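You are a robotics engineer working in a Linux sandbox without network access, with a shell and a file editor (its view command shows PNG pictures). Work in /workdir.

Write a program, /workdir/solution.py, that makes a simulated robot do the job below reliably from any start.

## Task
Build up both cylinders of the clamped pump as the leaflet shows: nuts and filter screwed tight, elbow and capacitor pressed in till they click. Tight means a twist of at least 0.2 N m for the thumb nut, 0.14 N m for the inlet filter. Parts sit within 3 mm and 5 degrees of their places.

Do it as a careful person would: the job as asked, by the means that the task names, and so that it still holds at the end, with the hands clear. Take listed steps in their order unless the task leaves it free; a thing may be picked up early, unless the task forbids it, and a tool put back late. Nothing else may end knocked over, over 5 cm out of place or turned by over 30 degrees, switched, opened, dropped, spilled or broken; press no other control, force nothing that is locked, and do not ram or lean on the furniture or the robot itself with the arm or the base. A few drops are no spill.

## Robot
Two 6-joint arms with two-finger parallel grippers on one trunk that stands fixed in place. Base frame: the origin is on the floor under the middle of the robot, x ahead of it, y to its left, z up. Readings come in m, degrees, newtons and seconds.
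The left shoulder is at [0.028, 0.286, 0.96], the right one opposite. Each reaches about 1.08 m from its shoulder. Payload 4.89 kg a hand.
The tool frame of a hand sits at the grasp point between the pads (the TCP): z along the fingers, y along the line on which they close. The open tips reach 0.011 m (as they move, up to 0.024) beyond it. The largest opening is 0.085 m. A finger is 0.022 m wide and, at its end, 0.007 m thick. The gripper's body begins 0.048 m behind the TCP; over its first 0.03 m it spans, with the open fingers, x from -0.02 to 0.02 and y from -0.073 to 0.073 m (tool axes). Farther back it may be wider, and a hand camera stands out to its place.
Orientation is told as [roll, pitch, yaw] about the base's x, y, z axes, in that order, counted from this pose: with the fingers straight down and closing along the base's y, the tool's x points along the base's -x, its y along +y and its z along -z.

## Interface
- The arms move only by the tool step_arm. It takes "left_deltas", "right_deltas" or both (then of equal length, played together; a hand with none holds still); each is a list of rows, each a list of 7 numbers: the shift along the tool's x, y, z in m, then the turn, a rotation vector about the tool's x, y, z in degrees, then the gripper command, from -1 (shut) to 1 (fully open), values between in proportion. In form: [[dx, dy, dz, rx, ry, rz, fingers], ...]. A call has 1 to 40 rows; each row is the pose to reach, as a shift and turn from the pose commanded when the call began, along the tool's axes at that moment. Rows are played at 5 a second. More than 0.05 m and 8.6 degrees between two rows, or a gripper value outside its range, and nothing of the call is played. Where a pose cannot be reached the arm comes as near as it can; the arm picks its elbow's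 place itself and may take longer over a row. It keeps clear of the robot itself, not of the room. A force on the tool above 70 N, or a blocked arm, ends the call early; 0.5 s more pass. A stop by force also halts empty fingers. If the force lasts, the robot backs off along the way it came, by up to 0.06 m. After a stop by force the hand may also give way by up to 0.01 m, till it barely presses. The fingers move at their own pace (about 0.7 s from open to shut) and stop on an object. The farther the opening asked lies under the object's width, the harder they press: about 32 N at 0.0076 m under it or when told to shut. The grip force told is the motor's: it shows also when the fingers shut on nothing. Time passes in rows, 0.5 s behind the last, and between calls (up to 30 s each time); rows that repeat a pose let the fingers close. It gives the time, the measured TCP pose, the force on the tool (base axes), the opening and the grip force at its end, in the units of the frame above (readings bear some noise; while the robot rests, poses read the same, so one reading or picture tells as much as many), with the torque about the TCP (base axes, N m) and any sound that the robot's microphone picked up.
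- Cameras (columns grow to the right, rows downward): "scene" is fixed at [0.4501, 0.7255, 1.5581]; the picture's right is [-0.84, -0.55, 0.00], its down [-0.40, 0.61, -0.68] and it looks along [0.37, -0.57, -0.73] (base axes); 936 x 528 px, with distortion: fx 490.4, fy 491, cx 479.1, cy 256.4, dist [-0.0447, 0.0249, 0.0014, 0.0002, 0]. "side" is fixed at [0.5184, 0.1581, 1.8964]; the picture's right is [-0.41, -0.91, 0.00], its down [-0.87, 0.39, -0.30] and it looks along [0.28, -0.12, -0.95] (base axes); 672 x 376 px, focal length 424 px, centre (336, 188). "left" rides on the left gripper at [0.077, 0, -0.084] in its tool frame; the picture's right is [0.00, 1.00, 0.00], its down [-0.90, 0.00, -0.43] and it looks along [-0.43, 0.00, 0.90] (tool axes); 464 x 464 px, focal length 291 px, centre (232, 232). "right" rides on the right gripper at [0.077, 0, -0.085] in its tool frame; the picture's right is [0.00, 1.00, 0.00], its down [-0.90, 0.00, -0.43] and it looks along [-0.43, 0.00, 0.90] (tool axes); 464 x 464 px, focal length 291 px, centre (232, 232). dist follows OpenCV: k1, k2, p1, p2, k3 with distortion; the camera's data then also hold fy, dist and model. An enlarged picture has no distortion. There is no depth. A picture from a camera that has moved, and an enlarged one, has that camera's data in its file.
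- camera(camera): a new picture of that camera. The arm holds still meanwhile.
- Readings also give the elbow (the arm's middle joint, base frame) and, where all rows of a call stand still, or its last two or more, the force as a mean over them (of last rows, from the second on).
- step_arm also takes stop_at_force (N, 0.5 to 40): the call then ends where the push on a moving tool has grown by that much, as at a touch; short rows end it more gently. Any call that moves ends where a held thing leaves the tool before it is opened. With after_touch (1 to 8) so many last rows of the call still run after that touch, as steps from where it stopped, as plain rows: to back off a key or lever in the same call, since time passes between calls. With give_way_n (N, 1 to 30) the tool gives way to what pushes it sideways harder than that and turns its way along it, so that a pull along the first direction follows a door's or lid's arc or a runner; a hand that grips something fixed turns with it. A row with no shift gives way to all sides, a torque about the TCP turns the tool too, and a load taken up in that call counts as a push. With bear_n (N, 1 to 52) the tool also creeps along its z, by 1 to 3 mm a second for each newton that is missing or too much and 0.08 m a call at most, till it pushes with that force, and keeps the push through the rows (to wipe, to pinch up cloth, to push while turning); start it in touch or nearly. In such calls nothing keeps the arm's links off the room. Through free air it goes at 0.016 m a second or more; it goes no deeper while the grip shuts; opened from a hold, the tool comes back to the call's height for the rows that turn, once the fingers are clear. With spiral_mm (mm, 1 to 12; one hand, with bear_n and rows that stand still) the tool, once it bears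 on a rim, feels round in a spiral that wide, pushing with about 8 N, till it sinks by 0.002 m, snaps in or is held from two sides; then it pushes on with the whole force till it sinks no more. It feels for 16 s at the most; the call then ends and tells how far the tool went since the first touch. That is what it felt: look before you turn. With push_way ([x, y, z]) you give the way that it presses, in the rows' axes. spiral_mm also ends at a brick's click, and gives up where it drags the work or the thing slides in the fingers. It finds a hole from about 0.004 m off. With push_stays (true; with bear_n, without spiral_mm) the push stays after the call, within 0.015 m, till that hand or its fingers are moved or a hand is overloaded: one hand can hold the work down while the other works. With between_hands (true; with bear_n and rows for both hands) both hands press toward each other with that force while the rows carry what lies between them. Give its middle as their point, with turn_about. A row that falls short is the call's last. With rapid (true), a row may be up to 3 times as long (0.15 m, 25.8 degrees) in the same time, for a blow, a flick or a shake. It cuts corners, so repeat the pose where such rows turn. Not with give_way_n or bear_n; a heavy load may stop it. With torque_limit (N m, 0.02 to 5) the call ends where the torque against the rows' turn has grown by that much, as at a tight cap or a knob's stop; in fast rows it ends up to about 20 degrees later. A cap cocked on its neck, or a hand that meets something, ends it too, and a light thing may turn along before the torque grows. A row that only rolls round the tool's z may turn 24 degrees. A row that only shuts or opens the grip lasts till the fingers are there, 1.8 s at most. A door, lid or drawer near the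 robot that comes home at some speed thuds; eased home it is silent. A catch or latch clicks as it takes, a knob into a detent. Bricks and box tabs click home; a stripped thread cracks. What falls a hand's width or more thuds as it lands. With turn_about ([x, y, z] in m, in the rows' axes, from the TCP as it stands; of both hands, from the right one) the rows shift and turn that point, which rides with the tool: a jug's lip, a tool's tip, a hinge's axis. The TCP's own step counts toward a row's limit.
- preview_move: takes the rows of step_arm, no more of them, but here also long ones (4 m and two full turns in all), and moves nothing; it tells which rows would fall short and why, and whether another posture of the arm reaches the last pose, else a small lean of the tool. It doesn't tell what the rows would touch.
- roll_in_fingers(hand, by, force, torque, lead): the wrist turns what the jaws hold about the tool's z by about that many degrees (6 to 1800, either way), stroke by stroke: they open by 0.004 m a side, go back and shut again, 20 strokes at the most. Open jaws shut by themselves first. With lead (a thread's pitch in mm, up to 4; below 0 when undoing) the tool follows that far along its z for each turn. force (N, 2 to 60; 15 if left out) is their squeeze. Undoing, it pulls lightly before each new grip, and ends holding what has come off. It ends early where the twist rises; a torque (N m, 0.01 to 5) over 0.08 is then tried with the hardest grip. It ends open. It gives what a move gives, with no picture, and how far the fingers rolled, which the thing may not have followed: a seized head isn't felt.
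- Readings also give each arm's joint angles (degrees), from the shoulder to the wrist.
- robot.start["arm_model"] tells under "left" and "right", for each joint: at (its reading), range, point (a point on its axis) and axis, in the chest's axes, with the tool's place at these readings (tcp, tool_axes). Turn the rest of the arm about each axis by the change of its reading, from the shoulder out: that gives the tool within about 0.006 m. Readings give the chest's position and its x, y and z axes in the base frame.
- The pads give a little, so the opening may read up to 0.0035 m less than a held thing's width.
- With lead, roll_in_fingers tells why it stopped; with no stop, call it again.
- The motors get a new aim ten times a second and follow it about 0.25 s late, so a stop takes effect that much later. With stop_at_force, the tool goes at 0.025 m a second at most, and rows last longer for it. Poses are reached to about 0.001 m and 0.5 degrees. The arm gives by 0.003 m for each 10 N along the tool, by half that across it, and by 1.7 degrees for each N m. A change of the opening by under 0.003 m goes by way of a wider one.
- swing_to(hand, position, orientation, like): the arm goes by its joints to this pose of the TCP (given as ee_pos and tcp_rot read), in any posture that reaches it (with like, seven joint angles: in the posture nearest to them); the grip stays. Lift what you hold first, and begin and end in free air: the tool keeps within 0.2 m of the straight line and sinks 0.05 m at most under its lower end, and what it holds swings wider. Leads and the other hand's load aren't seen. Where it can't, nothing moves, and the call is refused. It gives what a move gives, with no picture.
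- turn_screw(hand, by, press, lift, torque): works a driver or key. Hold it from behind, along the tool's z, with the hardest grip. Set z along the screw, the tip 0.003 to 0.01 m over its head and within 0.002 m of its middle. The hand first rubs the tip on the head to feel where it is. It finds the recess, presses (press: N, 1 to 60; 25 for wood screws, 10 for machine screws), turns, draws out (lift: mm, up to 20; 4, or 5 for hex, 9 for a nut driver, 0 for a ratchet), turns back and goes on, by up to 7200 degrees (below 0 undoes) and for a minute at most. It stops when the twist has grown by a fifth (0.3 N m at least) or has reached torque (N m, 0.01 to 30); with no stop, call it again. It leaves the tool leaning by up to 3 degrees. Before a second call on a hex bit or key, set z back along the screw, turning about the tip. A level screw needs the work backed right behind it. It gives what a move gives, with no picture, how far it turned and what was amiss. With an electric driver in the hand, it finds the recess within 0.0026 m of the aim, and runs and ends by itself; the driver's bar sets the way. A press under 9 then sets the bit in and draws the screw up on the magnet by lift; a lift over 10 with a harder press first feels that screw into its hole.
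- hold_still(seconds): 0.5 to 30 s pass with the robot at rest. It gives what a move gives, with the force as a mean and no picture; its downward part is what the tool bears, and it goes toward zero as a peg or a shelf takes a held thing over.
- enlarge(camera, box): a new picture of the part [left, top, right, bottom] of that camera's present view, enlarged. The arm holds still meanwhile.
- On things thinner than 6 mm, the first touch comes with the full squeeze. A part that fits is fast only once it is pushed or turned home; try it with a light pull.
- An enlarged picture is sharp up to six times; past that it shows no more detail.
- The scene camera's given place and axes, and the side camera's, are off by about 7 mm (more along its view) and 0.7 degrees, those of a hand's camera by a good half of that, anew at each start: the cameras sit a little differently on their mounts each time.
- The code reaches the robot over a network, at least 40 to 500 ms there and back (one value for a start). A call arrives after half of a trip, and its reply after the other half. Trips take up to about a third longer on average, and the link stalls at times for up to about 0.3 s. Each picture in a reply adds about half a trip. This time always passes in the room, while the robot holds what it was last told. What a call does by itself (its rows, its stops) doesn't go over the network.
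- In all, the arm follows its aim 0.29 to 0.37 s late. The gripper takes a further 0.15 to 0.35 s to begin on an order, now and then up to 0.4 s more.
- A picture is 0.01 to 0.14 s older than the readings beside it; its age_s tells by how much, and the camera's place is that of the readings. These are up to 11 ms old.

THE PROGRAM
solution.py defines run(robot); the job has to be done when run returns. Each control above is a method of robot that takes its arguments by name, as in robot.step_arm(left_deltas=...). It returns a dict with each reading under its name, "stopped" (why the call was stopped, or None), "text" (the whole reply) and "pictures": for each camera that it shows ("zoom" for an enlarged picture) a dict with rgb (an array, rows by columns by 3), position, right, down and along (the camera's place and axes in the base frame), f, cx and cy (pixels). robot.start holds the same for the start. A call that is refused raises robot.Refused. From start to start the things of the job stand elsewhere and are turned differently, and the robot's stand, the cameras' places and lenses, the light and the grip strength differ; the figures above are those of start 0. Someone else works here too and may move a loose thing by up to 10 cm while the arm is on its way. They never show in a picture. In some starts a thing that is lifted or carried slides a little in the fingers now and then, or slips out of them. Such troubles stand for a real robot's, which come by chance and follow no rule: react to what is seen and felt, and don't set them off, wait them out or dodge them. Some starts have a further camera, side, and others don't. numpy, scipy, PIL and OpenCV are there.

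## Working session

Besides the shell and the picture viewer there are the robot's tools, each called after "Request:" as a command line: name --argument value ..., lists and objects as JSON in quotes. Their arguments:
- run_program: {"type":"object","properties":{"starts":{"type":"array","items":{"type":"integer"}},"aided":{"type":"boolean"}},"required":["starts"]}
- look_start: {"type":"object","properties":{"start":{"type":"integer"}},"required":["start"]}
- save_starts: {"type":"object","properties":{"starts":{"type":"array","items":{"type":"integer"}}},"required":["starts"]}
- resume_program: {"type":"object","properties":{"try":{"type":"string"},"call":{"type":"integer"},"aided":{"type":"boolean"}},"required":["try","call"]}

Start 0 reads:
clock: 0.0
left_ee_pos: [0.5351, 0.1673, 1.0905]
left_tcp_rot: [0.0, 0.0, 0.0]
left_wrist_force: [0.3, 0.4, -1.1]
left_torque: [0.0, -0.03, 0.0]
left_finger_gap: 0.0852
left_grasp_force: 0.0
left_joint angles: [13.6, 4.4, 0.0, 93.2, 97.5, 90.0, 13.6]
left_elbow: [0.0898, 0.405, 1.384]
right_ee_pos: [0.5321, -0.3033, 1.1196]
right_tcp_rot: [0.0, 0.0, 0.0]
right_wrist_force: [-0.9, 0.3, -0.7]
right_torque: [0.01, 0.0, -0.01]
right_finger_gap: 0.085
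right_grasp_force: 0.0
right_joint angles: [-2.1, -3.2, 0.0, 96.5, 93.3, 90.0, -2.1]
right_elbow: [0.0355, -0.4097, 1.383]
chest position: [0.0001, 0.0001, 0.9601]
chest axes: [[1.0, 0.0, 0.0], [0.0, 1.0, 0.0], [0.0, 0.0, 1.0]]
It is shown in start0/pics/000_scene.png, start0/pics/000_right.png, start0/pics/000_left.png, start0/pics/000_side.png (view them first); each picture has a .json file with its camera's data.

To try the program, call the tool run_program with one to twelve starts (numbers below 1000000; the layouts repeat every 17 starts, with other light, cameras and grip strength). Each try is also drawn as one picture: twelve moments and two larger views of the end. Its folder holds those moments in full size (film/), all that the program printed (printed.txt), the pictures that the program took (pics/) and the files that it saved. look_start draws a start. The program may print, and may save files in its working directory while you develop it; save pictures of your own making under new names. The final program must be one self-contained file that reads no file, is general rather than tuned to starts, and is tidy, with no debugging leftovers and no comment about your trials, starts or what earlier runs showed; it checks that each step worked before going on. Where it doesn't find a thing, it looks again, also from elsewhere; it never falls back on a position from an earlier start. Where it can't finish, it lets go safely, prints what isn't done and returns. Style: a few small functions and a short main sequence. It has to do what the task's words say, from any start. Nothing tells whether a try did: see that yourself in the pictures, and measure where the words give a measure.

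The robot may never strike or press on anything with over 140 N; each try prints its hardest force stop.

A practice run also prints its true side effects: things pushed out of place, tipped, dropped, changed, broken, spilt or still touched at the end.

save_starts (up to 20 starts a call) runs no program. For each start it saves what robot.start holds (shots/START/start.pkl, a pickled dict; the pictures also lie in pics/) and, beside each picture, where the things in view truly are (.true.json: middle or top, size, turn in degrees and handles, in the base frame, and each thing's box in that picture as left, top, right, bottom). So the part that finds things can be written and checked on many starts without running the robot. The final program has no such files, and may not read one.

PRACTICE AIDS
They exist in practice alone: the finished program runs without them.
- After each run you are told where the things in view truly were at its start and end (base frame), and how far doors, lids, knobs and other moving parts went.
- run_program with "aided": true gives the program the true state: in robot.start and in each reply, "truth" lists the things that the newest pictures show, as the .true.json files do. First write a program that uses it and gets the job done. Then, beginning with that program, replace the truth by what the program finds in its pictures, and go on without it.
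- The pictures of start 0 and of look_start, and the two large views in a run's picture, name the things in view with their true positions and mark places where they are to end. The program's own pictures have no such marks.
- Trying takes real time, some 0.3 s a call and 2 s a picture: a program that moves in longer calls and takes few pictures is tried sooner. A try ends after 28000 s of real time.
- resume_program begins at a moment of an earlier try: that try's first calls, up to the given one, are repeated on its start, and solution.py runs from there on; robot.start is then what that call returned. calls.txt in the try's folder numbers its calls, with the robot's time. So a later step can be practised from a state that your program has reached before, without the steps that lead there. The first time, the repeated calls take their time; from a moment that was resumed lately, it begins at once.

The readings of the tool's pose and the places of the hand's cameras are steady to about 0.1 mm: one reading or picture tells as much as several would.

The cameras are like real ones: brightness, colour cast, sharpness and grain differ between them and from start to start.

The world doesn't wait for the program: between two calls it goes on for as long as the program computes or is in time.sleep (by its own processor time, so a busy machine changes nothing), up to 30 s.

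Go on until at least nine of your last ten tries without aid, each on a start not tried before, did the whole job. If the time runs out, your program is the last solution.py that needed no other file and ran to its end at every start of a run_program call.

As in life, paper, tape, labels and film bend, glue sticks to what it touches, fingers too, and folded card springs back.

```bash
cd /workdir; ls -laR . | head -50; for f in start0/pics/*.json; do echo $f; cat $f; echo; done; nproc; free -g; python3 -c "import cv2, numpy, scipy; print(cv2.__version__, numpy.__version__, scipy.__version__)"
```

```text
.:
total 16
drwxr-xr-x  4 agent agent 4096 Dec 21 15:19 .
drwxr-xr-x 22 root  root  4096 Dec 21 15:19 ..
drwxr-xr-x  2 agent agent 4096 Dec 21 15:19 pics
drwxr-xr-x  3 agent agent 4096 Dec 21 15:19 start0

./pics:
total 8
drwxr-xr-x 2 agent agent 4096 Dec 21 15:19 .
drwxr-xr-x 4 agent agent 4096 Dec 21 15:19 ..

./start0:
total 12
drwxr-xr-x 3 agent agent 4096 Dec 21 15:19 .
drwxr-xr-x 4 agent agent 4096 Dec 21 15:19 ..
drwxr-xr-x 2 agent agent 4096 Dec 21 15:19 pics

./start0/pics:
total 1472
drwxr-xr-x 2 agent agent   4096 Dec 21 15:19 .
drwxr-xr-x 3 agent agent   4096 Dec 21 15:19 ..
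-rw-r--r-- 1 agent agent    192 Jan  1  1970 000_left.json
-rw-r--r-- 1 agent agent 265487 Jan  1  1970 000_left.png
-rw-r--r-- 1 agent agent    196 Jan  1  1970 000_right.json
-rw-r--r-- 1 agent agent 239328 Jan  1  1970 000_right.png
-rw-r--r-- 1 agent agent    276 Jan  1  1970 000_scene.json
-rw-r--r-- 1 agent agent 609676 Jan  1  1970 000_scene.png
-rw-r--r-- 1 agent agent    195 Jan  1  1970 000_side.json
-rw-r--r-- 1 agent agent 362486 Jan  1  1970 000_side.png
start0/pics/000_left.json
{"position": [0.4585, 0.1692, 1.1752], "right": [-0.0007, 1.0, 0.0], "down": [0.9027, 0.0006, 0.4304], "along": [0.4304, 0.0003, -0.9027], "f": 291.2, "cx": 232.0, "cy": 232.0, "age_s": 0.032}
start0/pics/000_right.json
{"position": [0.4551, -0.3035, 1.2048], "right": [-0.0001, 1.0, 0.0006], "down": [0.9027, -0.0001, 0.4302], "along": [0.4302, 0.0006, -0.9027], "f": 291.2, "cx": 232.0, "cy": 232.0, "age_s": 0.04}
start0/pics/000_scene.json
{"position": [0.4501, 0.7255, 1.5581], "right": [-0.8354, -0.5497, 0.0], "down": [-0.4028, 0.6122, -0.6804], "along": [0.374, -0.5684, -0.7329], "f": 490.4, "cx": 479.1, "cy": 256.4, "fy": 491.0, "dist": [-0.0447, 0.0249, 0.0014, 0.0002, 0], "model": "radial", "age_s": 0.074}
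start0/pics/000_side.json
{"position": [0.5184, 0.1581, 1.8964], "right": [-0.407, -0.9134, 0.0], "down": [-0.8707, 0.388, -0.3021], "along": [0.276, -0.123, -0.9533], "f": 424.5, "cx": 336.0, "cy": 188.0, "age_s": 0.069}
2
               total        used        free      shared  buff/cache   available
Mem:               3           0           3           0           0           3
Swap:              0           0           0
4.12.0 2.3.5 1.16.1
```

View /workdir/start0/pics/000_scene.png

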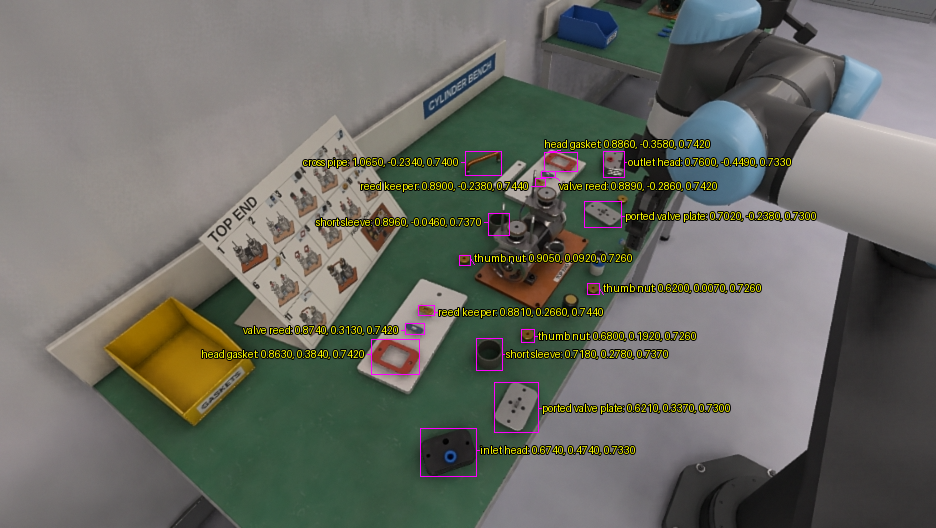

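View /workdir/start0/pics/000_right.png

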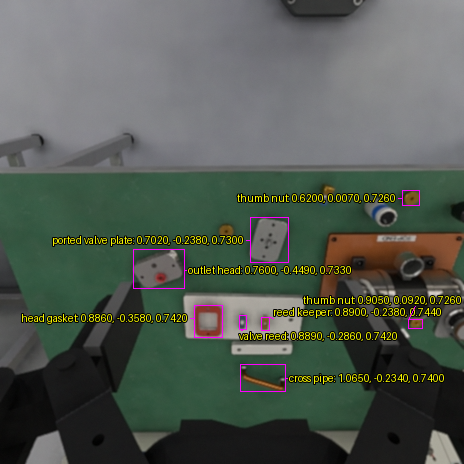

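View /workdir/start0/pics/000_left.png

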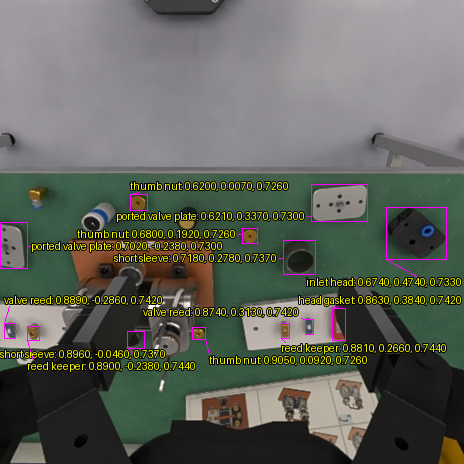

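View /workdir/start0/pics/000_side.png

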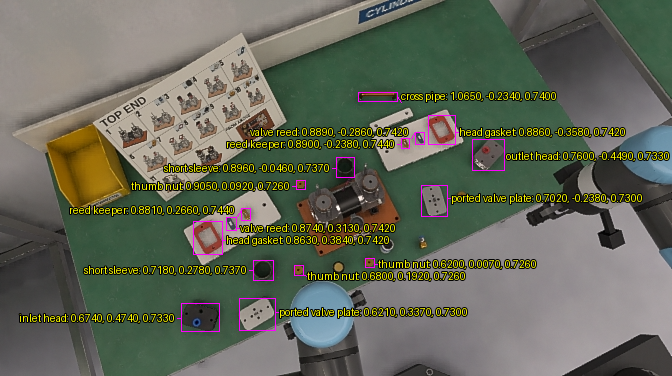

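Request:
save_starts --starts '[0,1,2,3,4,5,6,7,8,9,10,11,12,13,14,15,16]'

```text
shots/0: start.pkl, pics/000_scene.true.json, pics/000_right.true.json, pics/000_left.true.json, pics/000_side.true.json
shots/1: start.pkl, pics/000_scene.true.json, pics/000_right.true.json, pics/000_left.true.json, pics/000_side.true.json
shots/2: start.pkl, pics/000_scene.true.json, pics/000_right.true.json, pics/000_left.true.json, pics/000_side.true.json
shots/3: start.pkl, pics/000_scene.true.json, pics/000_right.true.json, pics/000_left.true.json, pics/000_side.true.json
shots/4: start.pkl, pics/000_scene.true.json, pics/000_right.true.json, pics/000_left.true.json, pics/000_side.true.json
shots/5: start.pkl, pics/000_scene.true.json, pics/000_right.true.json, pics/000_left.true.json, pics/000_side.true.json
shots/6: start.pkl, pics/000_scene.true.json, pics/000_right.true.json, pics/000_left.true.json, pics/000_side.true.json
shots/7: start.pkl, pics/000_scene.true.json, pics/000_right.true.json, pics/000_left.true.json, pics/000_side.true.json
shots/8: start.pkl, pics/000_scene.true.json, pics/000_right.true.json, pics/000_left.true.json, pics/000_side.true.json
shots/9: start.pkl, pics/000_scene.true.json, pics/000_right.true.json, pics/000_left.true.json, pics/000_side.true.json
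shots/10: start.pkl, pics/000_scene.true.json, pics/000_right.true.json, pics/000_left.true.json, pics/000_side.true.json
shots/11: start.pkl, pics/000_scene.true.json, pics/000_right.true.json, pics/000_left.true.json, pics/000_side.true.json
shots/12: start.pkl, pics/000_scene.true.json, pics/000_right.true.json, pics/000_left.true.json, pics/000_side.true.json
shots/13: start.pkl, pics/000_scene.true.json, pics/000_right.true.json, pics/000_left.true.json, pics/000_side.true.json
shots/14: start.pkl, pics/000_scene.true.json, pics/000_right.true.json, pics/000_left.true.json, pics/000_side.true.json
shots/15: start.pkl, pics/000_scene.true.json, pics/000_right.true.json, pics/000_left.true.json, pics/000_side.true.json
shots/16: start.pkl, pics/000_scene.true.json, pics/000_right.true.json, pics/000_left.true.json, pics/000_side.true.json
```

```bash
cd /workdir; ls -la shots/0 shots/0/pics; for c in scene side left right; do echo == $c; cat shots/0/pics/000_$c.true.json; echo; done; python3 -c "
import pickle
d=pickle.load(open('shots/0/start.pkl','rb'))
for k,v in d.items():
    if k=='pictures':
        for c,p in v.items(): print(c,{a:(b.shape if a=='rgb' else b) for a,b in p.items()})
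    else: print(k,':',v)
"
```

```text
shots/0:
total 3468
drwxr-xr-x  3 agent agent    4096 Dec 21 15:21 .
drwxr-xr-x 19 agent agent    4096 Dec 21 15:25 ..
drwxr-xr-x  2 agent agent    4096 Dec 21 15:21 pics
-rw-r--r--  1 agent agent 3537520 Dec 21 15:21 start.pkl

shots/0/pics:
total 1468
drwxr-xr-x 2 agent agent   4096 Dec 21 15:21 .
drwxr-xr-x 3 agent agent   4096 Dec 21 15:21 ..
-rw-r--r-- 1 agent agent    192 Jan  1  1970 000_left.json
-rw-r--r-- 1 agent agent 256662 Jan  1  1970 000_left.png
-rw-r--r-- 1 agent agent   2683 Jan  1  1970 000_left.true.json
-rw-r--r-- 1 agent agent    196 Jan  1  1970 000_right.json
-rw-r--r-- 1 agent agent 237340 Jan  1  1970 000_right.png
-rw-r--r-- 1 agent agent   2546 Jan  1  1970 000_right.true.json
-rw-r--r-- 1 agent agent    276 Jan  1  1970 000_scene.json
-rw-r--r-- 1 agent agent 610568 Jan  1  1970 000_scene.png
-rw-r--r-- 1 agent agent   2778 Jan  1  1970 000_scene.true.json
-rw-r--r-- 1 agent agent    195 Jan  1  1970 000_side.json
-rw-r--r-- 1 agent agent 349190 Jan  1  1970 000_side.png
-rw-r--r-- 1 agent agent   2777 Jan  1  1970 000_side.true.json
== scene
{"time_s": 0.0, "things": [{"name": "short sleeve", "centre": [0.718, 0.278, 0.737], "size": [0.05, 0.05, 0.034], "yaw": 160.0, "tilt": 0, "foot_top_z": [0.72, 0.754], "box": [476, 338, 502, 370]}, {"name": "ported valve plate", "centre": [0.621, 0.337, 0.73], "size": [0.056, 0.086, 0.02], "yaw": 6.0, "tilt": 0, "foot_top_z": [0.72, 0.739], "box": [494, 382, 538, 432]}, {"name": "valve reed", "centre": [0.874, 0.313, 0.742], "size": [0.014, 0.04, 0.001], "yaw": -82.0, "tilt": 0, "foot_top_z": [0.741, 0.742], "box": [405, 323, 424, 334]}, {"name": "reed keeper", "centre": [0.881, 0.266, 0.744], "size": [0.014, 0.032, 0.007], "yaw": -82.0, "tilt": 0, "foot_top_z": [0.741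, 0.748], "box": [418, 305, 434, 315]}, {"name": "head gasket", "centre": [0.863, 0.384, 0.742], "size": [0.056, 0.086, 0.002], "yaw": -82.0, "tilt": 0, "foot_top_z": [0.741, 0.743], "box": [371, 339, 419, 374]}, {"name": "inlet head", "centre": [0.674, 0.474, 0.733], "size": [0.056, 0.086, 0.026], "yaw": -38.0, "tilt": 0, "foot_top_z": [0.72, 0.746], "box": [420, 428, 476, 476]}, {"name": "short sleeve", "centre": [0.896, -0.046, 0.737], "size": [0.05, 0.05, 0.034], "yaw": -1.0, "tilt": 0, "foot_top_z": [0.72, 0.754], "box": [488, 213, 509, 235]}, {"name": "ported valve plate", "centre": [0.702, -0.238, 0.73], "size": [0.056, 0.086, 0.02], "yaw": -103.0, "tilt": 0, "foot_top_z": [0.72, 0.739], "box": [584, 201, 621, 227]}, {"name": "valve reed", "centre": [0.889, -0.286, 0.742], "size": [0.014, 0.04, 0.001], "yaw": -92.0, "tilt": 0, "foot_top_z": [0.741, 0.742], "box": [541, 171, 555, 177]}, {"name": "reed keeper", "centre": [0.89, -0.238, 0.744], "size": [0.014, 0.032, 0.007], "yaw": -92.0, "tilt": 0, "foot_top_z": [0.741, 0.748], "box": [535, 178, 545, 186]}, {"name": "head gasket", "centre": [0.886, -0.358, 0.742], "size": [0.056, 0.086, 0.002], "yaw": -92.0, "tilt": 0, "foot_top_z": [0.741, 0.743], "box": [544, 152, 577, 171]}, {"name": "outlet head", "centre": [0.76, -0.449, 0.733], "size": [0.056, 0.086, 0.026], "yaw": 22.0, "tilt": 0, "foot_top_z": [0.72, 0.746], "box": [603, 151, 624, 177]}, {"name": "cross pipe", "centre": [1.065, -0.234, 0.74], "size": [0.118, 0.015, 0.04], "yaw": -114.0, "tilt": 0, "foot_top_z": [0.72, 0.76], "box": [465, 151, 501, 175]}, {"name": "thumb nut", "centre": [0.68, 0.192, 0.726], "size": [0.025, 0.025, 0.012], "yaw": 63.0, "tilt": 0, "foot_top_z": [0.72, 0.732], "box": [521, 329, 534, 342]}, {"name": "thumb nut", "centre": [0.905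, 0.092, 0.726], "size": [0.025, 0.025, 0.012], "yaw": -86.0, "tilt": 0, "foot_top_z": [0.72, 0.732], "box": [459, 255, 470, 265]}, {"name": "thumb nut", "centre": [0.62, 0.007, 0.726], "size": [0.025, 0.025, 0.012], "yaw": -75.0, "tilt": 0, "foot_top_z": [0.72, 0.732], "box": [587, 283, 599, 294]}]}
== side
{"time_s": 0.0, "things": [{"name": "short sleeve", "centre": [0.718, 0.278, 0.737], "size": [0.05, 0.05, 0.034], "yaw": 160.0, "tilt": 0, "foot_top_z": [0.72, 0.754], "box": [253, 260, 273, 280]}, {"name": "ported valve plate", "centre": [0.621, 0.337, 0.73], "size": [0.056, 0.086, 0.02], "yaw": 6.0, "tilt": 0, "foot_top_z": [0.72, 0.739], "box": [239, 298, 275, 330]}, {"name": "valve reed", "centre": [0.874, 0.313, 0.742], "size": [0.014, 0.04, 0.001], "yaw": -82.0, "tilt": 0, "foot_top_z": [0.741, 0.742], "box": [226, 217, 236, 230]}, {"name": "reed keeper", "centre": [0.881, 0.266, 0.744], "size": [0.014, 0.032, 0.007], "yaw": -82.0, "tilt": 0, "foot_top_z": [0.741, 0.748], "box": [241, 208, 250, 220]}, {"name": "head gasket", "centre": [0.863, 0.384, 0.742], "size": [0.056, 0.086, 0.002], "yaw": -82.0, "tilt": 0, "foot_top_z": [0.741, 0.743], "box": [193, 221, 222, 254]}, {"name": "inlet head", "centre": [0.674, 0.474, 0.733], "size": [0.056, 0.086, 0.026], "yaw": -38.0, "tilt": 0, "foot_top_z": [0.72, 0.746], "box": [181, 303, 219, 331]}, {"name": "short sleeve", "centre": [0.896, -0.046, 0.737], "size": [0.05, 0.05, 0.034], "yaw": -1.0, "tilt": 0, "foot_top_z": [0.72, 0.754], "box": [336, 157, 354, 177]}, {"name": "ported valve plate", "centre": [0.702, -0.238, 0.73], "size": [0.056, 0.086, 0.02], "yaw": -103.0, "tilt": 0, "foot_top_z": [0.72, 0.739], "box": [421, 185, 447, 216]}, {"name": "valve reed", "centre": [0.889, -0.286, 0.742], "size": [0.014, 0.04, 0.001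], "yaw": -92.0, "tilt": 0, "foot_top_z": [0.741, 0.742], "box": [415, 132, 424, 144]}, {"name": "reed keeper", "centre": [0.89, -0.238, 0.744], "size": [0.014, 0.032, 0.007], "yaw": -92.0, "tilt": 0, "foot_top_z": [0.741, 0.748], "box": [401, 138, 409, 148]}, {"name": "head gasket", "centre": [0.886, -0.358, 0.742], "size": [0.056, 0.086, 0.002], "yaw": -92.0, "tilt": 0, "foot_top_z": [0.741, 0.743], "box": [428, 115, 455, 144]}, {"name": "outlet head", "centre": [0.76, -0.449, 0.733], "size": [0.056, 0.086, 0.026], "yaw": 22.0, "tilt": 0, "foot_top_z": [0.72, 0.746], "box": [472, 139, 504, 170]}, {"name": "cross pipe", "centre": [1.065, -0.234, 0.74], "size": [0.118, 0.015, 0.04], "yaw": -114.0, "tilt": 0, "foot_top_z": [0.72, 0.76], "box": [358, 92, 397, 101]}, {"name": "thumb nut", "centre": [0.68, 0.192, 0.726], "size": [0.025, 0.025, 0.012], "yaw": 63.0, "tilt": 0, "foot_top_z": [0.72, 0.732], "box": [294, 265, 303, 275]}, {"name": "thumb nut", "centre": [0.905, 0.092, 0.726], "size": [0.025, 0.025, 0.012], "yaw": -86.0, "tilt": 0, "foot_top_z": [0.72, 0.732], "box": [296, 180, 305, 189]}, {"name": "thumb nut", "centre": [0.62, 0.007, 0.726], "size": [0.025, 0.025, 0.012], "yaw": -75.0, "tilt": 0, "foot_top_z": [0.72, 0.732], "box": [365, 258, 374, 267]}]}
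== left
{"time_s": 0.0, "things": [{"name": "short sleeve", "centre": [0.718, 0.278, 0.737], "size": [0.05, 0.05, 0.034], "yaw": 160.0, "tilt": 0, "foot_top_z": [0.72, 0.754], "box": [283, 240, 315, 274]}, {"name": "ported valve plate", "centre": [0.621, 0.337, 0.73], "size": [0.056, 0.086, 0.02], "yaw": 6.0, "tilt": 0, "foot_top_z": [0.72, 0.739], "box": [311, 184, 367, 221]}, {"name": "valve reed", "centre": [0.874, 0.313, 0.742], "size": [0.014, 0.04, 0.001], "yaw": -82.0, "tilt": 0, "foot_top_z": [0.741, 0.742], "box": [305, 319, 313, 334]}, {"name": "reed keeper", "centre": [0.881, 0.266, 0.744], "size": [0.014, 0.032, 0.007], "yaw": -82.0, "tilt": 0, "foot_top_z": [0.741, 0.748], "box": [281, 323, 289, 338]}, {"name": "head gasket", "centre": [0.863, 0.384, 0.742], "size": [0.056, 0.086, 0.002], "yaw": -82.0, "tilt": 0, "foot_top_z": [0.741, 0.743], "box": [332, 308, 345, 340]}, {"name": "inlet head", "centre": [0.674, 0.474, 0.733], "size": [0.056, 0.086, 0.026], "yaw": -38.0, "tilt": 0, "foot_top_z": [0.72, 0.746], "box": [386, 207, 446, 259]}, {"name": "short sleeve", "centre": [0.896, -0.046, 0.737], "size": [0.05, 0.05, 0.034], "yaw": -1.0, "tilt": 0, "foot_top_z": [0.72, 0.754], "box": [127, 331, 144, 348]}, {"name": "ported valve plate", "centre": [0.702, -0.238, 0.73], "size": [0.056, 0.086, 0.02], "yaw": -103.0, "tilt": 0, "foot_top_z": [0.72, 0.739], "box": [0, 222, 27, 268]}, {"name": "valve reed", "centre": [0.889, -0.286, 0.742], "size": [0.014, 0.04, 0.001], "yaw": -92.0, "tilt": 0, "foot_top_z": [0.741, 0.742], "box": [4, 323, 15, 338]}, {"name": "reed keeper", "centre": [0.89, -0.238, 0.744], "size": [0.014, 0.032, 0.007], "yaw": -92.0, "tilt": 0, "foot_top_z": [0.741, 0.748], "box": [27, 326, 39, 340]}, {"name": "head gasket", "centre": [0.886, -0.358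, 0.742], "size": [0.056, 0.086, 0.002], "yaw": -92.0, "tilt": 0, "foot_top_z": [0.741, 0.743]}, {"name": "outlet head", "centre": [0.76, -0.449, 0.733], "size": [0.056, 0.086, 0.026], "yaw": 22.0, "tilt": 0, "foot_top_z": [0.72, 0.746]}, {"name": "cross pipe", "centre": [1.065, -0.234, 0.74], "size": [0.118, 0.015, 0.04], "yaw": -114.0, "tilt": 0, "foot_top_z": [0.72, 0.76]}, {"name": "thumb nut", "centre": [0.68, 0.192, 0.726], "size": [0.025, 0.025, 0.012], "yaw": 63.0, "tilt": 0, "foot_top_z": [0.72, 0.732], "box": [242, 228, 257, 243]}, {"name": "thumb nut", "centre": [0.905, 0.092, 0.726], "size": [0.025, 0.025, 0.012], "yaw": -86.0, "tilt": 0, "foot_top_z": [0.72, 0.732], "box": [192, 327, 205, 339]}, {"name": "thumb nut", "centre": [0.62, 0.007, 0.726], "size": [0.025, 0.025, 0.012], "yaw": -75.0, "tilt": 0, "foot_top_z": [0.72, 0.732], "box": [130, 194, 147, 210]}]}
== right
{"time_s": 0.0, "things": [{"name": "short sleeve", "centre": [0.718, 0.278, 0.737], "size": [0.05, 0.05, 0.034], "yaw": 160.0, "tilt": 0, "foot_top_z": [0.72, 0.754]}, {"name": "ported valve plate", "centre": [0.621, 0.337, 0.73], "size": [0.056, 0.086, 0.02], "yaw": 6.0, "tilt": 0, "foot_top_z": [0.72, 0.739]}, {"name": "valve reed", "centre": [0.874, 0.313, 0.742], "size": [0.014, 0.04, 0.001], "yaw": -82.0, "tilt": 0, "foot_top_z": [0.741, 0.742]}, {"name": "reed keeper", "centre": [0.881, 0.266, 0.744], "size": [0.014, 0.032, 0.007], "yaw": -82.0, "tilt": 0, "foot_top_z": [0.741, 0.748]}, {"name": "head gasket", "centre": [0.863, 0.384, 0.742], "size": [0.056, 0.086, 0.002], "yaw": -82.0, "tilt": 0, "foot_top_z": [0.741, 0.743]}, {"name": "inlet head", "centre": [0.674, 0.474, 0.733], "size": [0.056, 0.086, 0.026], "yaw": -38.0, "tilt": 0, "foot_top_z": [0.72, 0.746]}, {"name": "short sleeve",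 "centre": [0.896, -0.046, 0.737], "size": [0.05, 0.05, 0.034], "yaw": -1.0, "tilt": 0, "foot_top_z": [0.72, 0.754]}, {"name": "ported valve plate", "centre": [0.702, -0.238, 0.73], "size": [0.056, 0.086, 0.02], "yaw": -103.0, "tilt": 0, "foot_top_z": [0.72, 0.739], "box": [250, 217, 288, 262]}, {"name": "valve reed", "centre": [0.889, -0.286, 0.742], "size": [0.014, 0.04, 0.001], "yaw": -92.0, "tilt": 0, "foot_top_z": [0.741, 0.742], "box": [239, 315, 246, 329]}, {"name": "reed keeper", "centre": [0.89, -0.238, 0.744], "size": [0.014, 0.032, 0.007], "yaw": -92.0, "tilt": 0, "foot_top_z": [0.741, 0.748], "box": [261, 317, 269, 330]}, {"name": "head gasket", "centre": [0.886, -0.358, 0.742], "size": [0.056, 0.086, 0.002], "yaw": -92.0, "tilt": 0, "foot_top_z": [0.741, 0.743], "box": [194, 305, 222, 337]}, {"name": "outlet head", "centre": [0.76, -0.449, 0.733], "size": [0.056, 0.086, 0.026], "yaw": 22.0, "tilt": 0, "foot_top_z": [0.72, 0.746], "box": [133, 249, 184, 288]}, {"name": "cross pipe", "centre": [1.065, -0.234, 0.74], "size": [0.118, 0.015, 0.04], "yaw": -114.0, "tilt": 0, "foot_top_z": [0.72, 0.76], "box": [240, 364, 285, 391]}, {"name": "thumb nut", "centre": [0.68, 0.192, 0.726], "size": [0.025, 0.025, 0.012], "yaw": 63.0, "tilt": 0, "foot_top_z": [0.72, 0.732]}, {"name": "thumb nut", "centre": [0.905, 0.092, 0.726], "size": [0.025, 0.025, 0.012], "yaw": -86.0, "tilt": 0, "foot_top_z": [0.72, 0.732], "box": [408, 319, 422, 328]}, {"name": "thumb nut", "centre": [0.62, 0.007, 0.726], "size": [0.025, 0.025, 0.012], "yaw": -75.0, "tilt": 0, "foot_top_z": [0.72, 0.732], "box": [402, 190, 419, 205]}]}
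stopped : None
text : clock: 0.0
left_ee_pos: [0.5351, 0.1673, 1.0905]
left_tcp_rot: [0.0, 0.0, 0.0]
left_wrist_force: [0.3, 0.4, -1.1]
left_torque: [0.0, -0.03, 0.0]
left_finger_gap: 0.0852
left_grasp_force: 0.0
left_joint angles: [13.6, 4.4, 0.0, 93.2, 97.5, 90.0, 13.6]
left_elbow: [0.0898, 0.405, 1.384]
right_ee_pos: [0.5321, -0.3033, 1.1196]
right_tcp_rot: [0.0, 0.0, 0.0]
right_wrist_force: [-0.9, 0.3, -0.7]
right_torque: [0.01, 0.0, -0.01]
right_finger_gap: 0.085
right_grasp_force: 0.0
right_joint angles: [-2.1, -3.2, 0.0, 96.5, 93.3, 90.0, -2.1]
right_elbow: [0.0355, -0.4097, 1.383]
chest position: [0.0001, 0.0001, 0.9601]
chest axes: [[1.0, 0.0, 0.0], [0.0, 1.0, 0.0], [0.0, 0.0, 1.0]]
clock : 0.0
left_ee_pos : [0.5351, 0.1673, 1.0905]
left_tcp_rot : [0.0, 0.0, 0.0]
left_wrist_force : [0.3, 0.4, -1.1]
left_torque : [0.0, -0.03, 0.0]
left_finger_gap : 0.0852
left_grasp_force : 0.0
left_joint angles : [13.6, 4.4, 0.0, 93.2, 97.5, 90.0, 13.6]
left_elbow : [0.0898, 0.405, 1.384]
right_ee_pos : [0.5321, -0.3033, 1.1196]
right_tcp_rot : [0.0, 0.0, 0.0]
right_wrist_force : [-0.9, 0.3, -0.7]
right_torque : [0.01, 0.0, -0.01]
right_finger_gap : 0.085
right_grasp_force : 0.0
right_joint angles : [-2.1, -3.2, 0.0, 96.5, 93.3, 90.0, -2.1]
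right_elbow : [0.0355, -0.4097, 1.383]
chest position : [0.0001, 0.0001, 0.9601]
chest axes : [[1.0, 0.0, 0.0], [0.0, 1.0, 0.0], [0.0, 0.0, 1.0]]
scene {'position': array([0.4501, 0.7255, 1.5581]), 'right': array([-0.8354, -0.5497,  0.    ]), 'down': array([-0.4028,  0.6122, -0.6804]), 'along': array([ 0.374 , -0.5684, -0.7329]), 'f': 490.4, 'cx': 479.1, 'cy': 256.4, 'fy': 491.0, 'dist': array([-0.0447,  0.0249,  0.0014,  0.0002,  0.    ]), 'model': 'radial', 'age_s': 0.074, 'rgb': (528, 936, 3)}
right {'position': array([ 0.4551, -0.3035,  1.2048]), 'right': array([-1.e-04,  1.e+00,  6.e-04]), 'down': array([ 9.027e-01, -1.000e-04,  4.302e-01]), 'along': array([ 4.302e-01,  6.000e-04, -9.027e-01]), 'f': 291.2, 'cx': 232.0, 'cy': 232.0, 'age_s': 0.04, 'rgb': (464, 464, 3)}
left {'position': array([0.4585, 0.1692, 1.1752]), 'right': array([-7.e-04,  1.e+00,  0.e+00]), 'down': array([9.027e-01, 6.000e-04, 4.304e-01]), 'along': array([ 4.304e-01,  3.000e-04, -9.027e-01]), 'f': 291.2, 'cx': 232.0, 'cy': 232.0, 'age_s': 0.032, 'rgb': (464, 464, 3)}
side {'position': array([0.5184, 0.1581, 1.8964]), 'right': array([-0.407 , -0.9134,  0.    ]), 'down': array([-0.8707,  0.388 , -0.3021]), 'along': array([ 0.276 , -0.123 , -0.9533]), 'f': 424.5, 'cx': 336.0, 'cy': 188.0, 'age_s': 0.069, 'rgb': (376, 672, 3)}
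arm_model : {'left': {'at': [13.59, 4.38, 0.0, 93.15, 97.55, 89.99, 13.6], 'range': [[-170.0, 170.0], [-95.0, 112.0], [0.0, 0.0], [2.0, 164.0], [-66.0, 273.0], [-170.0, 170.0], [-175.0, 175.0]], 'point': [[0.06, 0.42, 0.0], [0.0276, 0.2859, 0.0], [0.0276, 0.2859, 0.0], [0.0899, 0.4056, 0.4238], [0.4676, 0.3142, 0.3724], [0.4378, 0.1908, 0.3724], [0.535, 0.1673, 0.2724]], 'axis': [[0.0, 0.0, -1.0], [0.235, 0.972, 0.0], [0.0, 0.0, 0.0], [0.235, 0.972, 0.0], [-0.235, -0.972, 0.0], [0.972, -0.235, 0.0002], [-0.0002, 0.0003, 1.0]], 'slides': [False, False, False, False, False, False, False], 'tcp': [0.535, 0.1672, 0.1304], 'tool_axes': [[-1.0, -0.0002, -0.0002], [-0.0002, 1.0, -0.0003], [0.0002, -0.0003, -1.0]]}, 'right': {'at': [-2.11, -3.23, 0.0, 96.53, 93.3, 90.0, -2.11], 'range': [[-170.0, 170.0], [-95.0, 112.0], [0.0, 0.0], [2.0, 164.0], [-66.0, 273.0], [-170.0, 170.0], [-175.0, 175.0]], 'point': [[0.06, -0.42, 0.0], [0.0651, -0.2821, 0.0], [0.0651, -0.2821, 0.0], [0.0363, -0.4121, 0.4243], [0.4274, -0.4265, 0.4018], [0.4321, -0.2996, 0.4018], [0.532, -0.3033, 0.3018]], 'axis': [[0.0, 0.0, 1.0], [0.0368, 0.9993, 0.0], [0.0, 0.0, 0.0], [0.0368, 0.9993, 0.0], [-0.0368, -0.9993, 0.0], [-0.9993, 0.0368, 0.0001], [-0.0001, 0.0, -1.0]], 'slides': [False, False, False, False, False, False, False], 'tcp': [0.532, -0.3033, 0.1597], 'tool_axes': [[-1.0, 0.0, 0.0001], [0.0, 1.0, 0.0], [-0.0001, 0.0, -1.0]]}}
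```

```bash
cd /workdir; mkdir -p tmp; python3 -c "
from PIL import Image
import glob,os
for s in range(17):
    print(s, sorted(os.listdir(f'shots/{s}/pics'))[:12:3])
im=Image.open('shots/0/pics/000_scene.png').crop((180,90,700,490)).resize((1560,1200),Image.LANCZOS); im.save('tmp/a.png')
W=Image.new('RGB',(672*3,376*3))
for s in range(9):
    W.paste(Image.open(f'shots/{s}/pics/000_side.png'),(672*(s%3),376*(s//3)))
W.save('tmp/b.png')
"
```

```text
0 ['000_left.json', '000_right.json', '000_scene.json', '000_side.json']
1 ['000_left.json', '000_right.json', '000_scene.json', '000_side.json']
2 ['000_left.json', '000_right.json', '000_scene.json', '000_side.json']
3 ['000_left.json', '000_right.json', '000_scene.json', '000_side.json']
4 ['000_left.json', '000_right.json', '000_scene.json', '000_side.json']
5 ['000_left.json', '000_right.json', '000_scene.json', '000_side.json']
6 ['000_left.json', '000_right.json', '000_scene.json', '000_side.json']
7 ['000_left.json', '000_right.json', '000_scene.json', '000_side.json']
8 ['000_left.json', '000_right.json', '000_scene.json', '000_side.json']
9 ['000_left.json', '000_right.json', '000_scene.json', '000_side.json']
10 ['000_left.json', '000_right.json', '000_scene.json', '000_side.json']
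11 ['000_left.json', '000_right.json', '000_scene.json', '000_side.json']
12 ['000_left.json', '000_right.json', '000_scene.json', '000_side.json']
13 ['000_left.json', '000_right.json', '000_scene.json', '000_side.json']
14 ['000_left.json', '000_right.json', '000_scene.json', '000_side.json']
15 ['000_left.json', '000_right.json', '000_scene.json', '000_side.json']
16 ['000_left.json', '000_right.json', '000_scene.json', '000_side.json']
```

View /workdir/tmp/a.png

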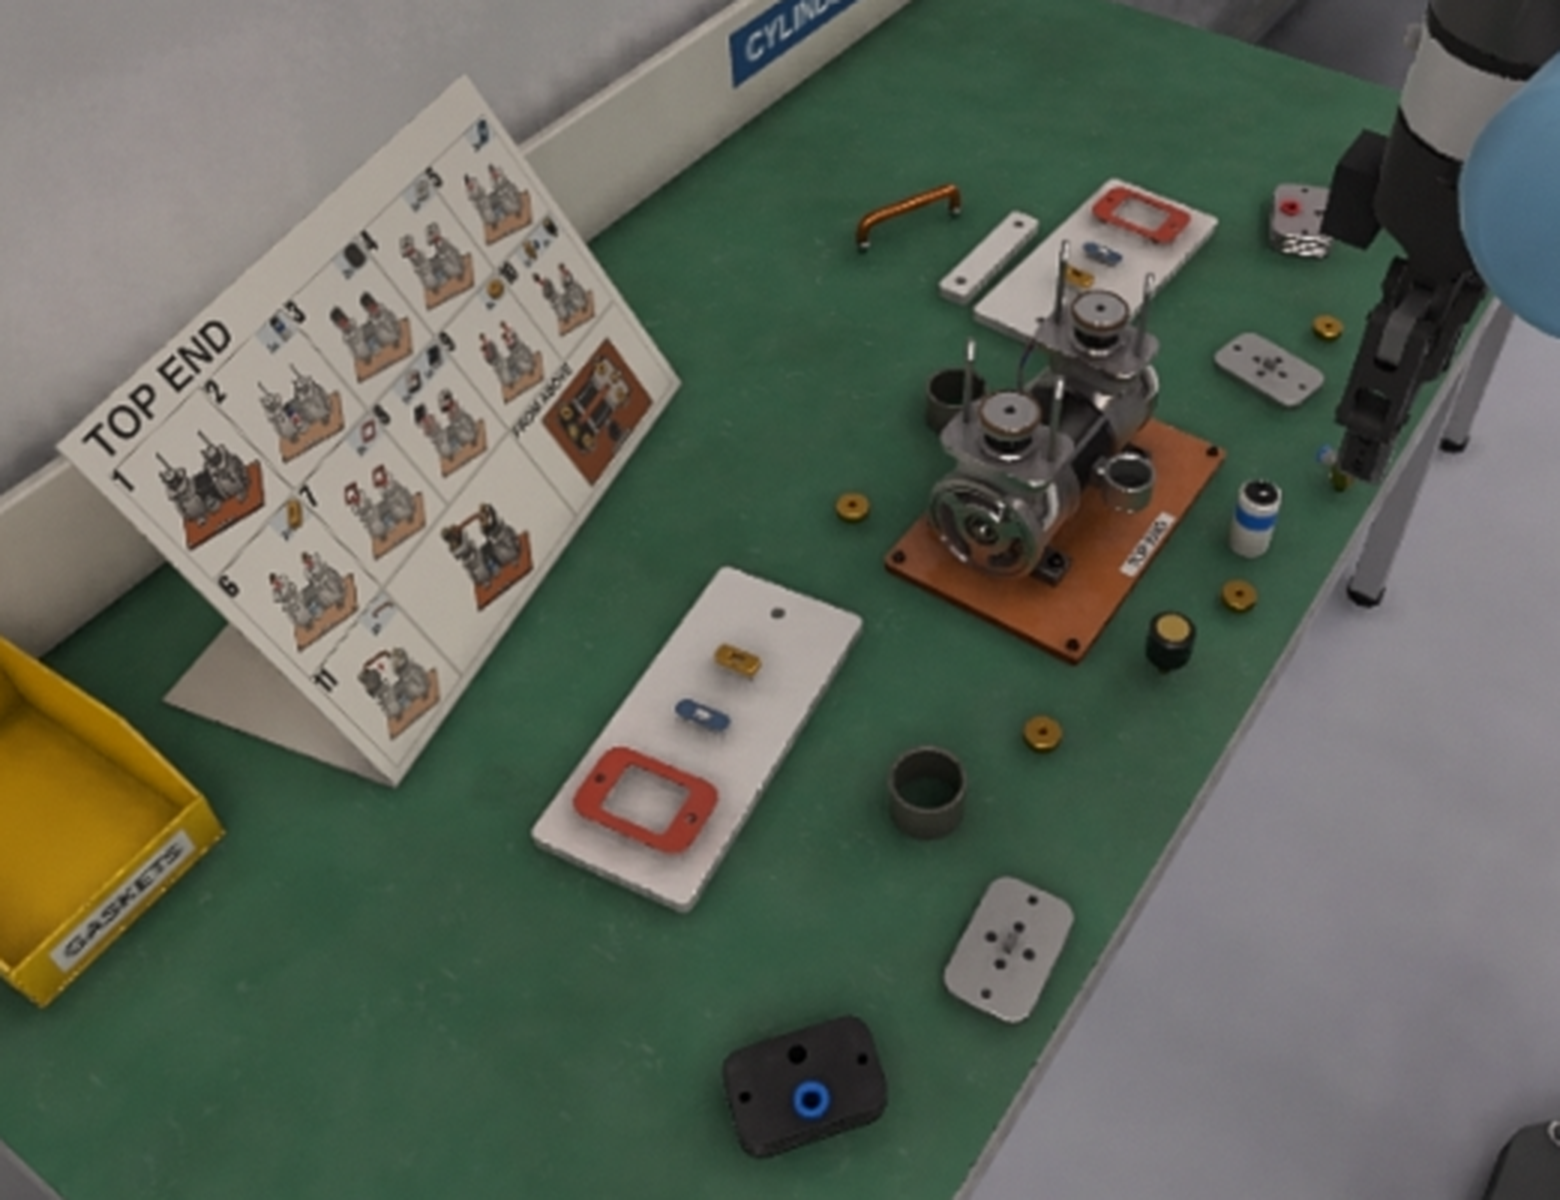

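View /workdir/tmp/b.png

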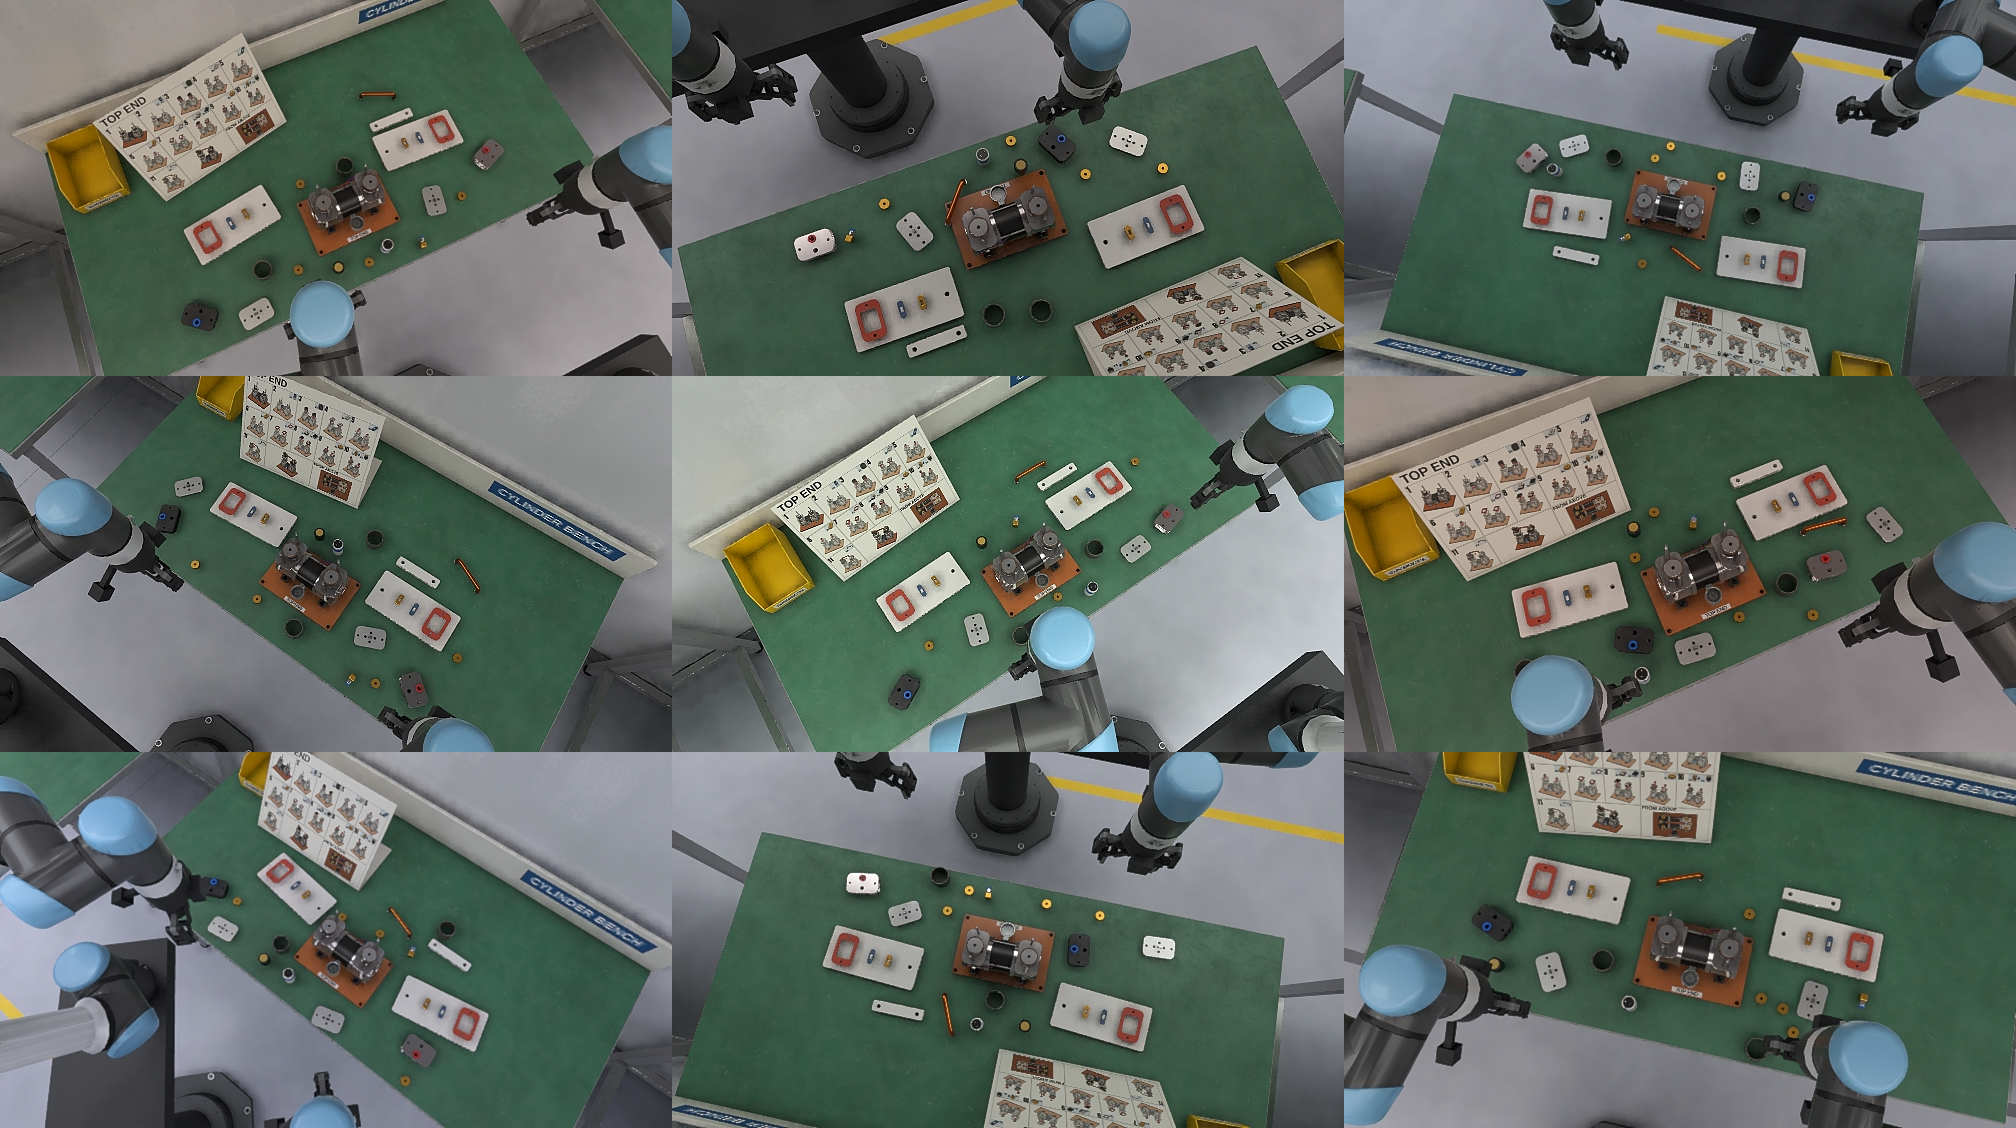

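```bash
cd /workdir; cat > base.py <<'EOF'
import numpy as np, cv2, os, pickle
from scipy.spatial.transform import Rotation as Rot
R0 = np.diag([-1.0, 1.0, -1.0])
def rot_of(rpy): return Rot.from_euler('xyz', rpy, degrees=True).as_matrix() @ R0
def rpy_of(R): return Rot.from_matrix(R @ R0).as_euler('xyz', degrees=True)
class Bot:
    def __init__(s, robot):
        s.r = robot; s.last = robot.start; s.grip = {'left':1.0,'right':1.0}
    def pose(s, h):
        return np.array(s.last[h+'_ee_pos']), rot_of(s.last[h+'_tcp_rot'])
    def move(s, h, p, R, grip=None, step=0.045, **kw):
        if grip is not None: s.grip[h]=grip
        for _ in range(4):
            p0, Rr = s.pose(h)
            d = Rr.T @ (np.array(p)-p0); rv = Rot.from_matrix(Rr.T @ R).as_rotvec(degrees=True)
            n = int(max(1, np.ceil(np.linalg.norm(d)/step), np.ceil(np.linalg.norm(rv)/8)))
            rows = [list(d*k/n)+list(rv*k/n)+[s.grip[h]] for k in range(1, min(n,40)+1)]
            s.last = s.r.step_arm(**{h+'_deltas': rows}, **kw)
            if n<=40: break
        return s.last
EOF
cat > solution.py <<'EOF'
import sys, os
print(os.getcwd(), sys.version)
EOF
cat base.py >> solution.py
cat >> solution.py <<'EOF'
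def run(robot):
    b = Bot(robot)
    print(dir(robot))
    r = robot.enlarge(camera='side', box=[90,25,290,205]); print(r['text'], r.keys(), {k:{a:(v.shape if a=='rgb' else v) for a,v in p.items()} for k,p in r['pictures'].items()})
    r = b.move('left', [0.80,0.30,1.10], rot_of([0,-20,10])); print(r['text'], r['pictures'].keys())
    r = robot.camera(camera='left'); print(r['text'])
    for y in (100,232):
      for x in (0,116,232):
        r = robot.enlarge(camera='left', box=[x,y,x+232,y+232])
    print(r['text'], {k:{a:(v.shape if a=='rgb' else v) for a,v in p.items()} for k,p in r['pictures'].items()})
EOF
```

```text
(no output)
```

Request:
run_program --starts '[0]' --aided true

```text
start 0: the program ran to its end; ended at 7 s after 9 calls; force stops 0; side effects: none; picture: runs/002_start0/film.png
truly, at the start (base frame, m): short sleeve middle [0.718, 0.278, 0.737], turned 160.0 degrees; ported valve plate middle [0.621, 0.337, 0.73], turned 6.0 degrees; valve reed middle [0.874, 0.313, 0.742], turned -82.0 degrees; reed keeper middle [0.881, 0.266, 0.744], turned -82.0 degrees; head gasket middle [0.863, 0.384, 0.742], turned -82.0 degrees; inlet head middle [0.674, 0.474, 0.733], turned -38.0 degrees; short sleeve middle [0.896, -0.046, 0.737], turned -1.0 degrees; ported valve plate middle [0.702, -0.238, 0.73], turned -103.0 degrees; valve reed middle [0.889, -0.286, 0.742], turned -92.0 degrees; reed keeper middle [0.89, -0.238, 0.744], turned -92.0 degrees; head gasket middle [0.886, -0.358, 0.742], turned -92.0 degrees; outlet head middle [0.76, -0.449, 0.733], turned 22.0 degrees; cross pipe middle [1.065, -0.234, 0.74], turned -114.0 degrees; thumb nut middle [0.68, 0.192, 0.726], turned 63.0 degrees; thumb nut middle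 [0.905, 0.092, 0.726], turned -86.0 degrees; thumb nut middle [0.62, 0.007, 0.726], turned -75.0 degrees
truly, at the end (base frame, m): short sleeve middle [0.718, 0.278, 0.737], turned 160.0 degrees; ported valve plate middle [0.621, 0.337, 0.73], turned 6.0 degrees; valve reed middle [0.874, 0.313, 0.742], turned -82.0 degrees; reed keeper middle [0.881, 0.266, 0.744], turned -82.0 degrees; head gasket middle [0.863, 0.384, 0.742], turned -82.0 degrees; inlet head middle [0.674, 0.474, 0.733], turned -38.0 degrees; short sleeve middle [0.896, -0.046, 0.737], turned -1.0 degrees; ported valve plate middle [0.702, -0.238, 0.73], turned -103.0 degrees; valve reed middle [0.889, -0.286, 0.742], turned -92.0 degrees; reed keeper middle [0.89, -0.238, 0.744], turned -92.0 degrees; head gasket middle [0.886, -0.358, 0.742], turned -92.0 degrees; outlet head middle [0.76, -0.449, 0.733], turned 22.0 degrees; cross pipe middle [1.065, -0.234, 0.74], turned -114.0 degrees; thumb nut middle [0.68, 0.192, 0.726], turned 63.0 degrees; thumb nut middle [0.905, 0.092, 0.726], turned -86.0 degrees; thumb nut middle [0.62, 0.007, 0.726], turned -75.0 degrees
/workdir/runs/002_start0 3.13.15 (main, Aug  5 2026, 12:25:43) [GCC 15.3.0]
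['Refused', '__class__', '__delattr__', '__dict__', '__dir__', '__doc__', '__eq__', '__firstlineno__', '__format__', '__ge__', '__getattr__', '__getattribute__', '__getstate__', '__gt__', '__hash__', '__init__', '__init_subclass__', '__le__', '__lt__', '__module__', '__ne__', '__new__', '__reduce__', '__reduce_ex__', '__repr__', '__setattr__', '__sizeof__', '__static_attributes__', '__str__', '__subclasshook__', '__weakref__', '_answer', '_n', 'start']
2.09 times; it has an f, cx and cy of its own dict_keys(['stopped', 'text', '2.09 times; it has an f, cx and cy of its own', 'truth', 'pictures']) {'zoom': {'position': array([0.5184, 0.1581, 1.8964]), 'right': array([-0.407 , -0.9134,  0.    ]), 'down': array([-0.8707,  0.388 , -0.3021]), 'along': array([ 0.276 , -0.123 , -0.9533]), 'f': 886.6, 'cx': 641.0, 'cy': 340.5, 'age_s': 0.073, 'rgb': (376, 672, 3)}}
clock: 2.9
left_ee_pos: [0.7989, 0.3004, 1.0999]
left_tcp_rot: [0.1, -19.9, 10.1]
left_wrist_force: [0.0, -0.1, -0.5]
left_torque: [0.02, -0.01, 0.03]
left_finger_gap: 0.0852
left_grasp_force: 0.0
left_joint angles: [0.0, 24.4, 0.0, 73.4, 117.4, 93.5, 9.5]
left_elbow: [0.2361, 0.4139, 1.3474]
right_ee_pos: [0.5319, -0.3034, 1.1198]
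right_tcp_rot: [0.0, 0.0, 0.0]
right_wrist_force: [-1.1, 0.2, -0.5]
right_torque: [0.03, -0.01, -0.01]
right_finger_gap: 0.085
right_grasp_force: 0.1
right_joint angles: [-2.1, -3.2, 0.0, 96.5, 93.3, 90.0, -2.1]
right_elbow: [0.0355, -0.4097, 1.383]
left joints allow a turn about the tool's z of: [180.0, -160.0]
chest position: [-0.0001, 0.0, 0.9601]
chest axes: [[1.0, 0.0, 0.0002], [0.0, 1.0, 0.0001], [-0.0002, -0.0001, 1.0]] dict_keys([])
taken
2.00 times; it has an f, cx and cy of its own {'zoom': {'position': array([0.6998, 0.2841, 1.1529]), 'right': array([-0.177 ,  0.9842,  0.0021]), 'down': array([0.6897, 0.1225, 0.7136]), 'along': array([ 0.702 ,  0.1279, -0.7005]), 'f': 582.5, 'cx': 0.0, 'cy': 0.0, 'age_s': 0.05, 'rgb': (464, 464, 3)}}
```

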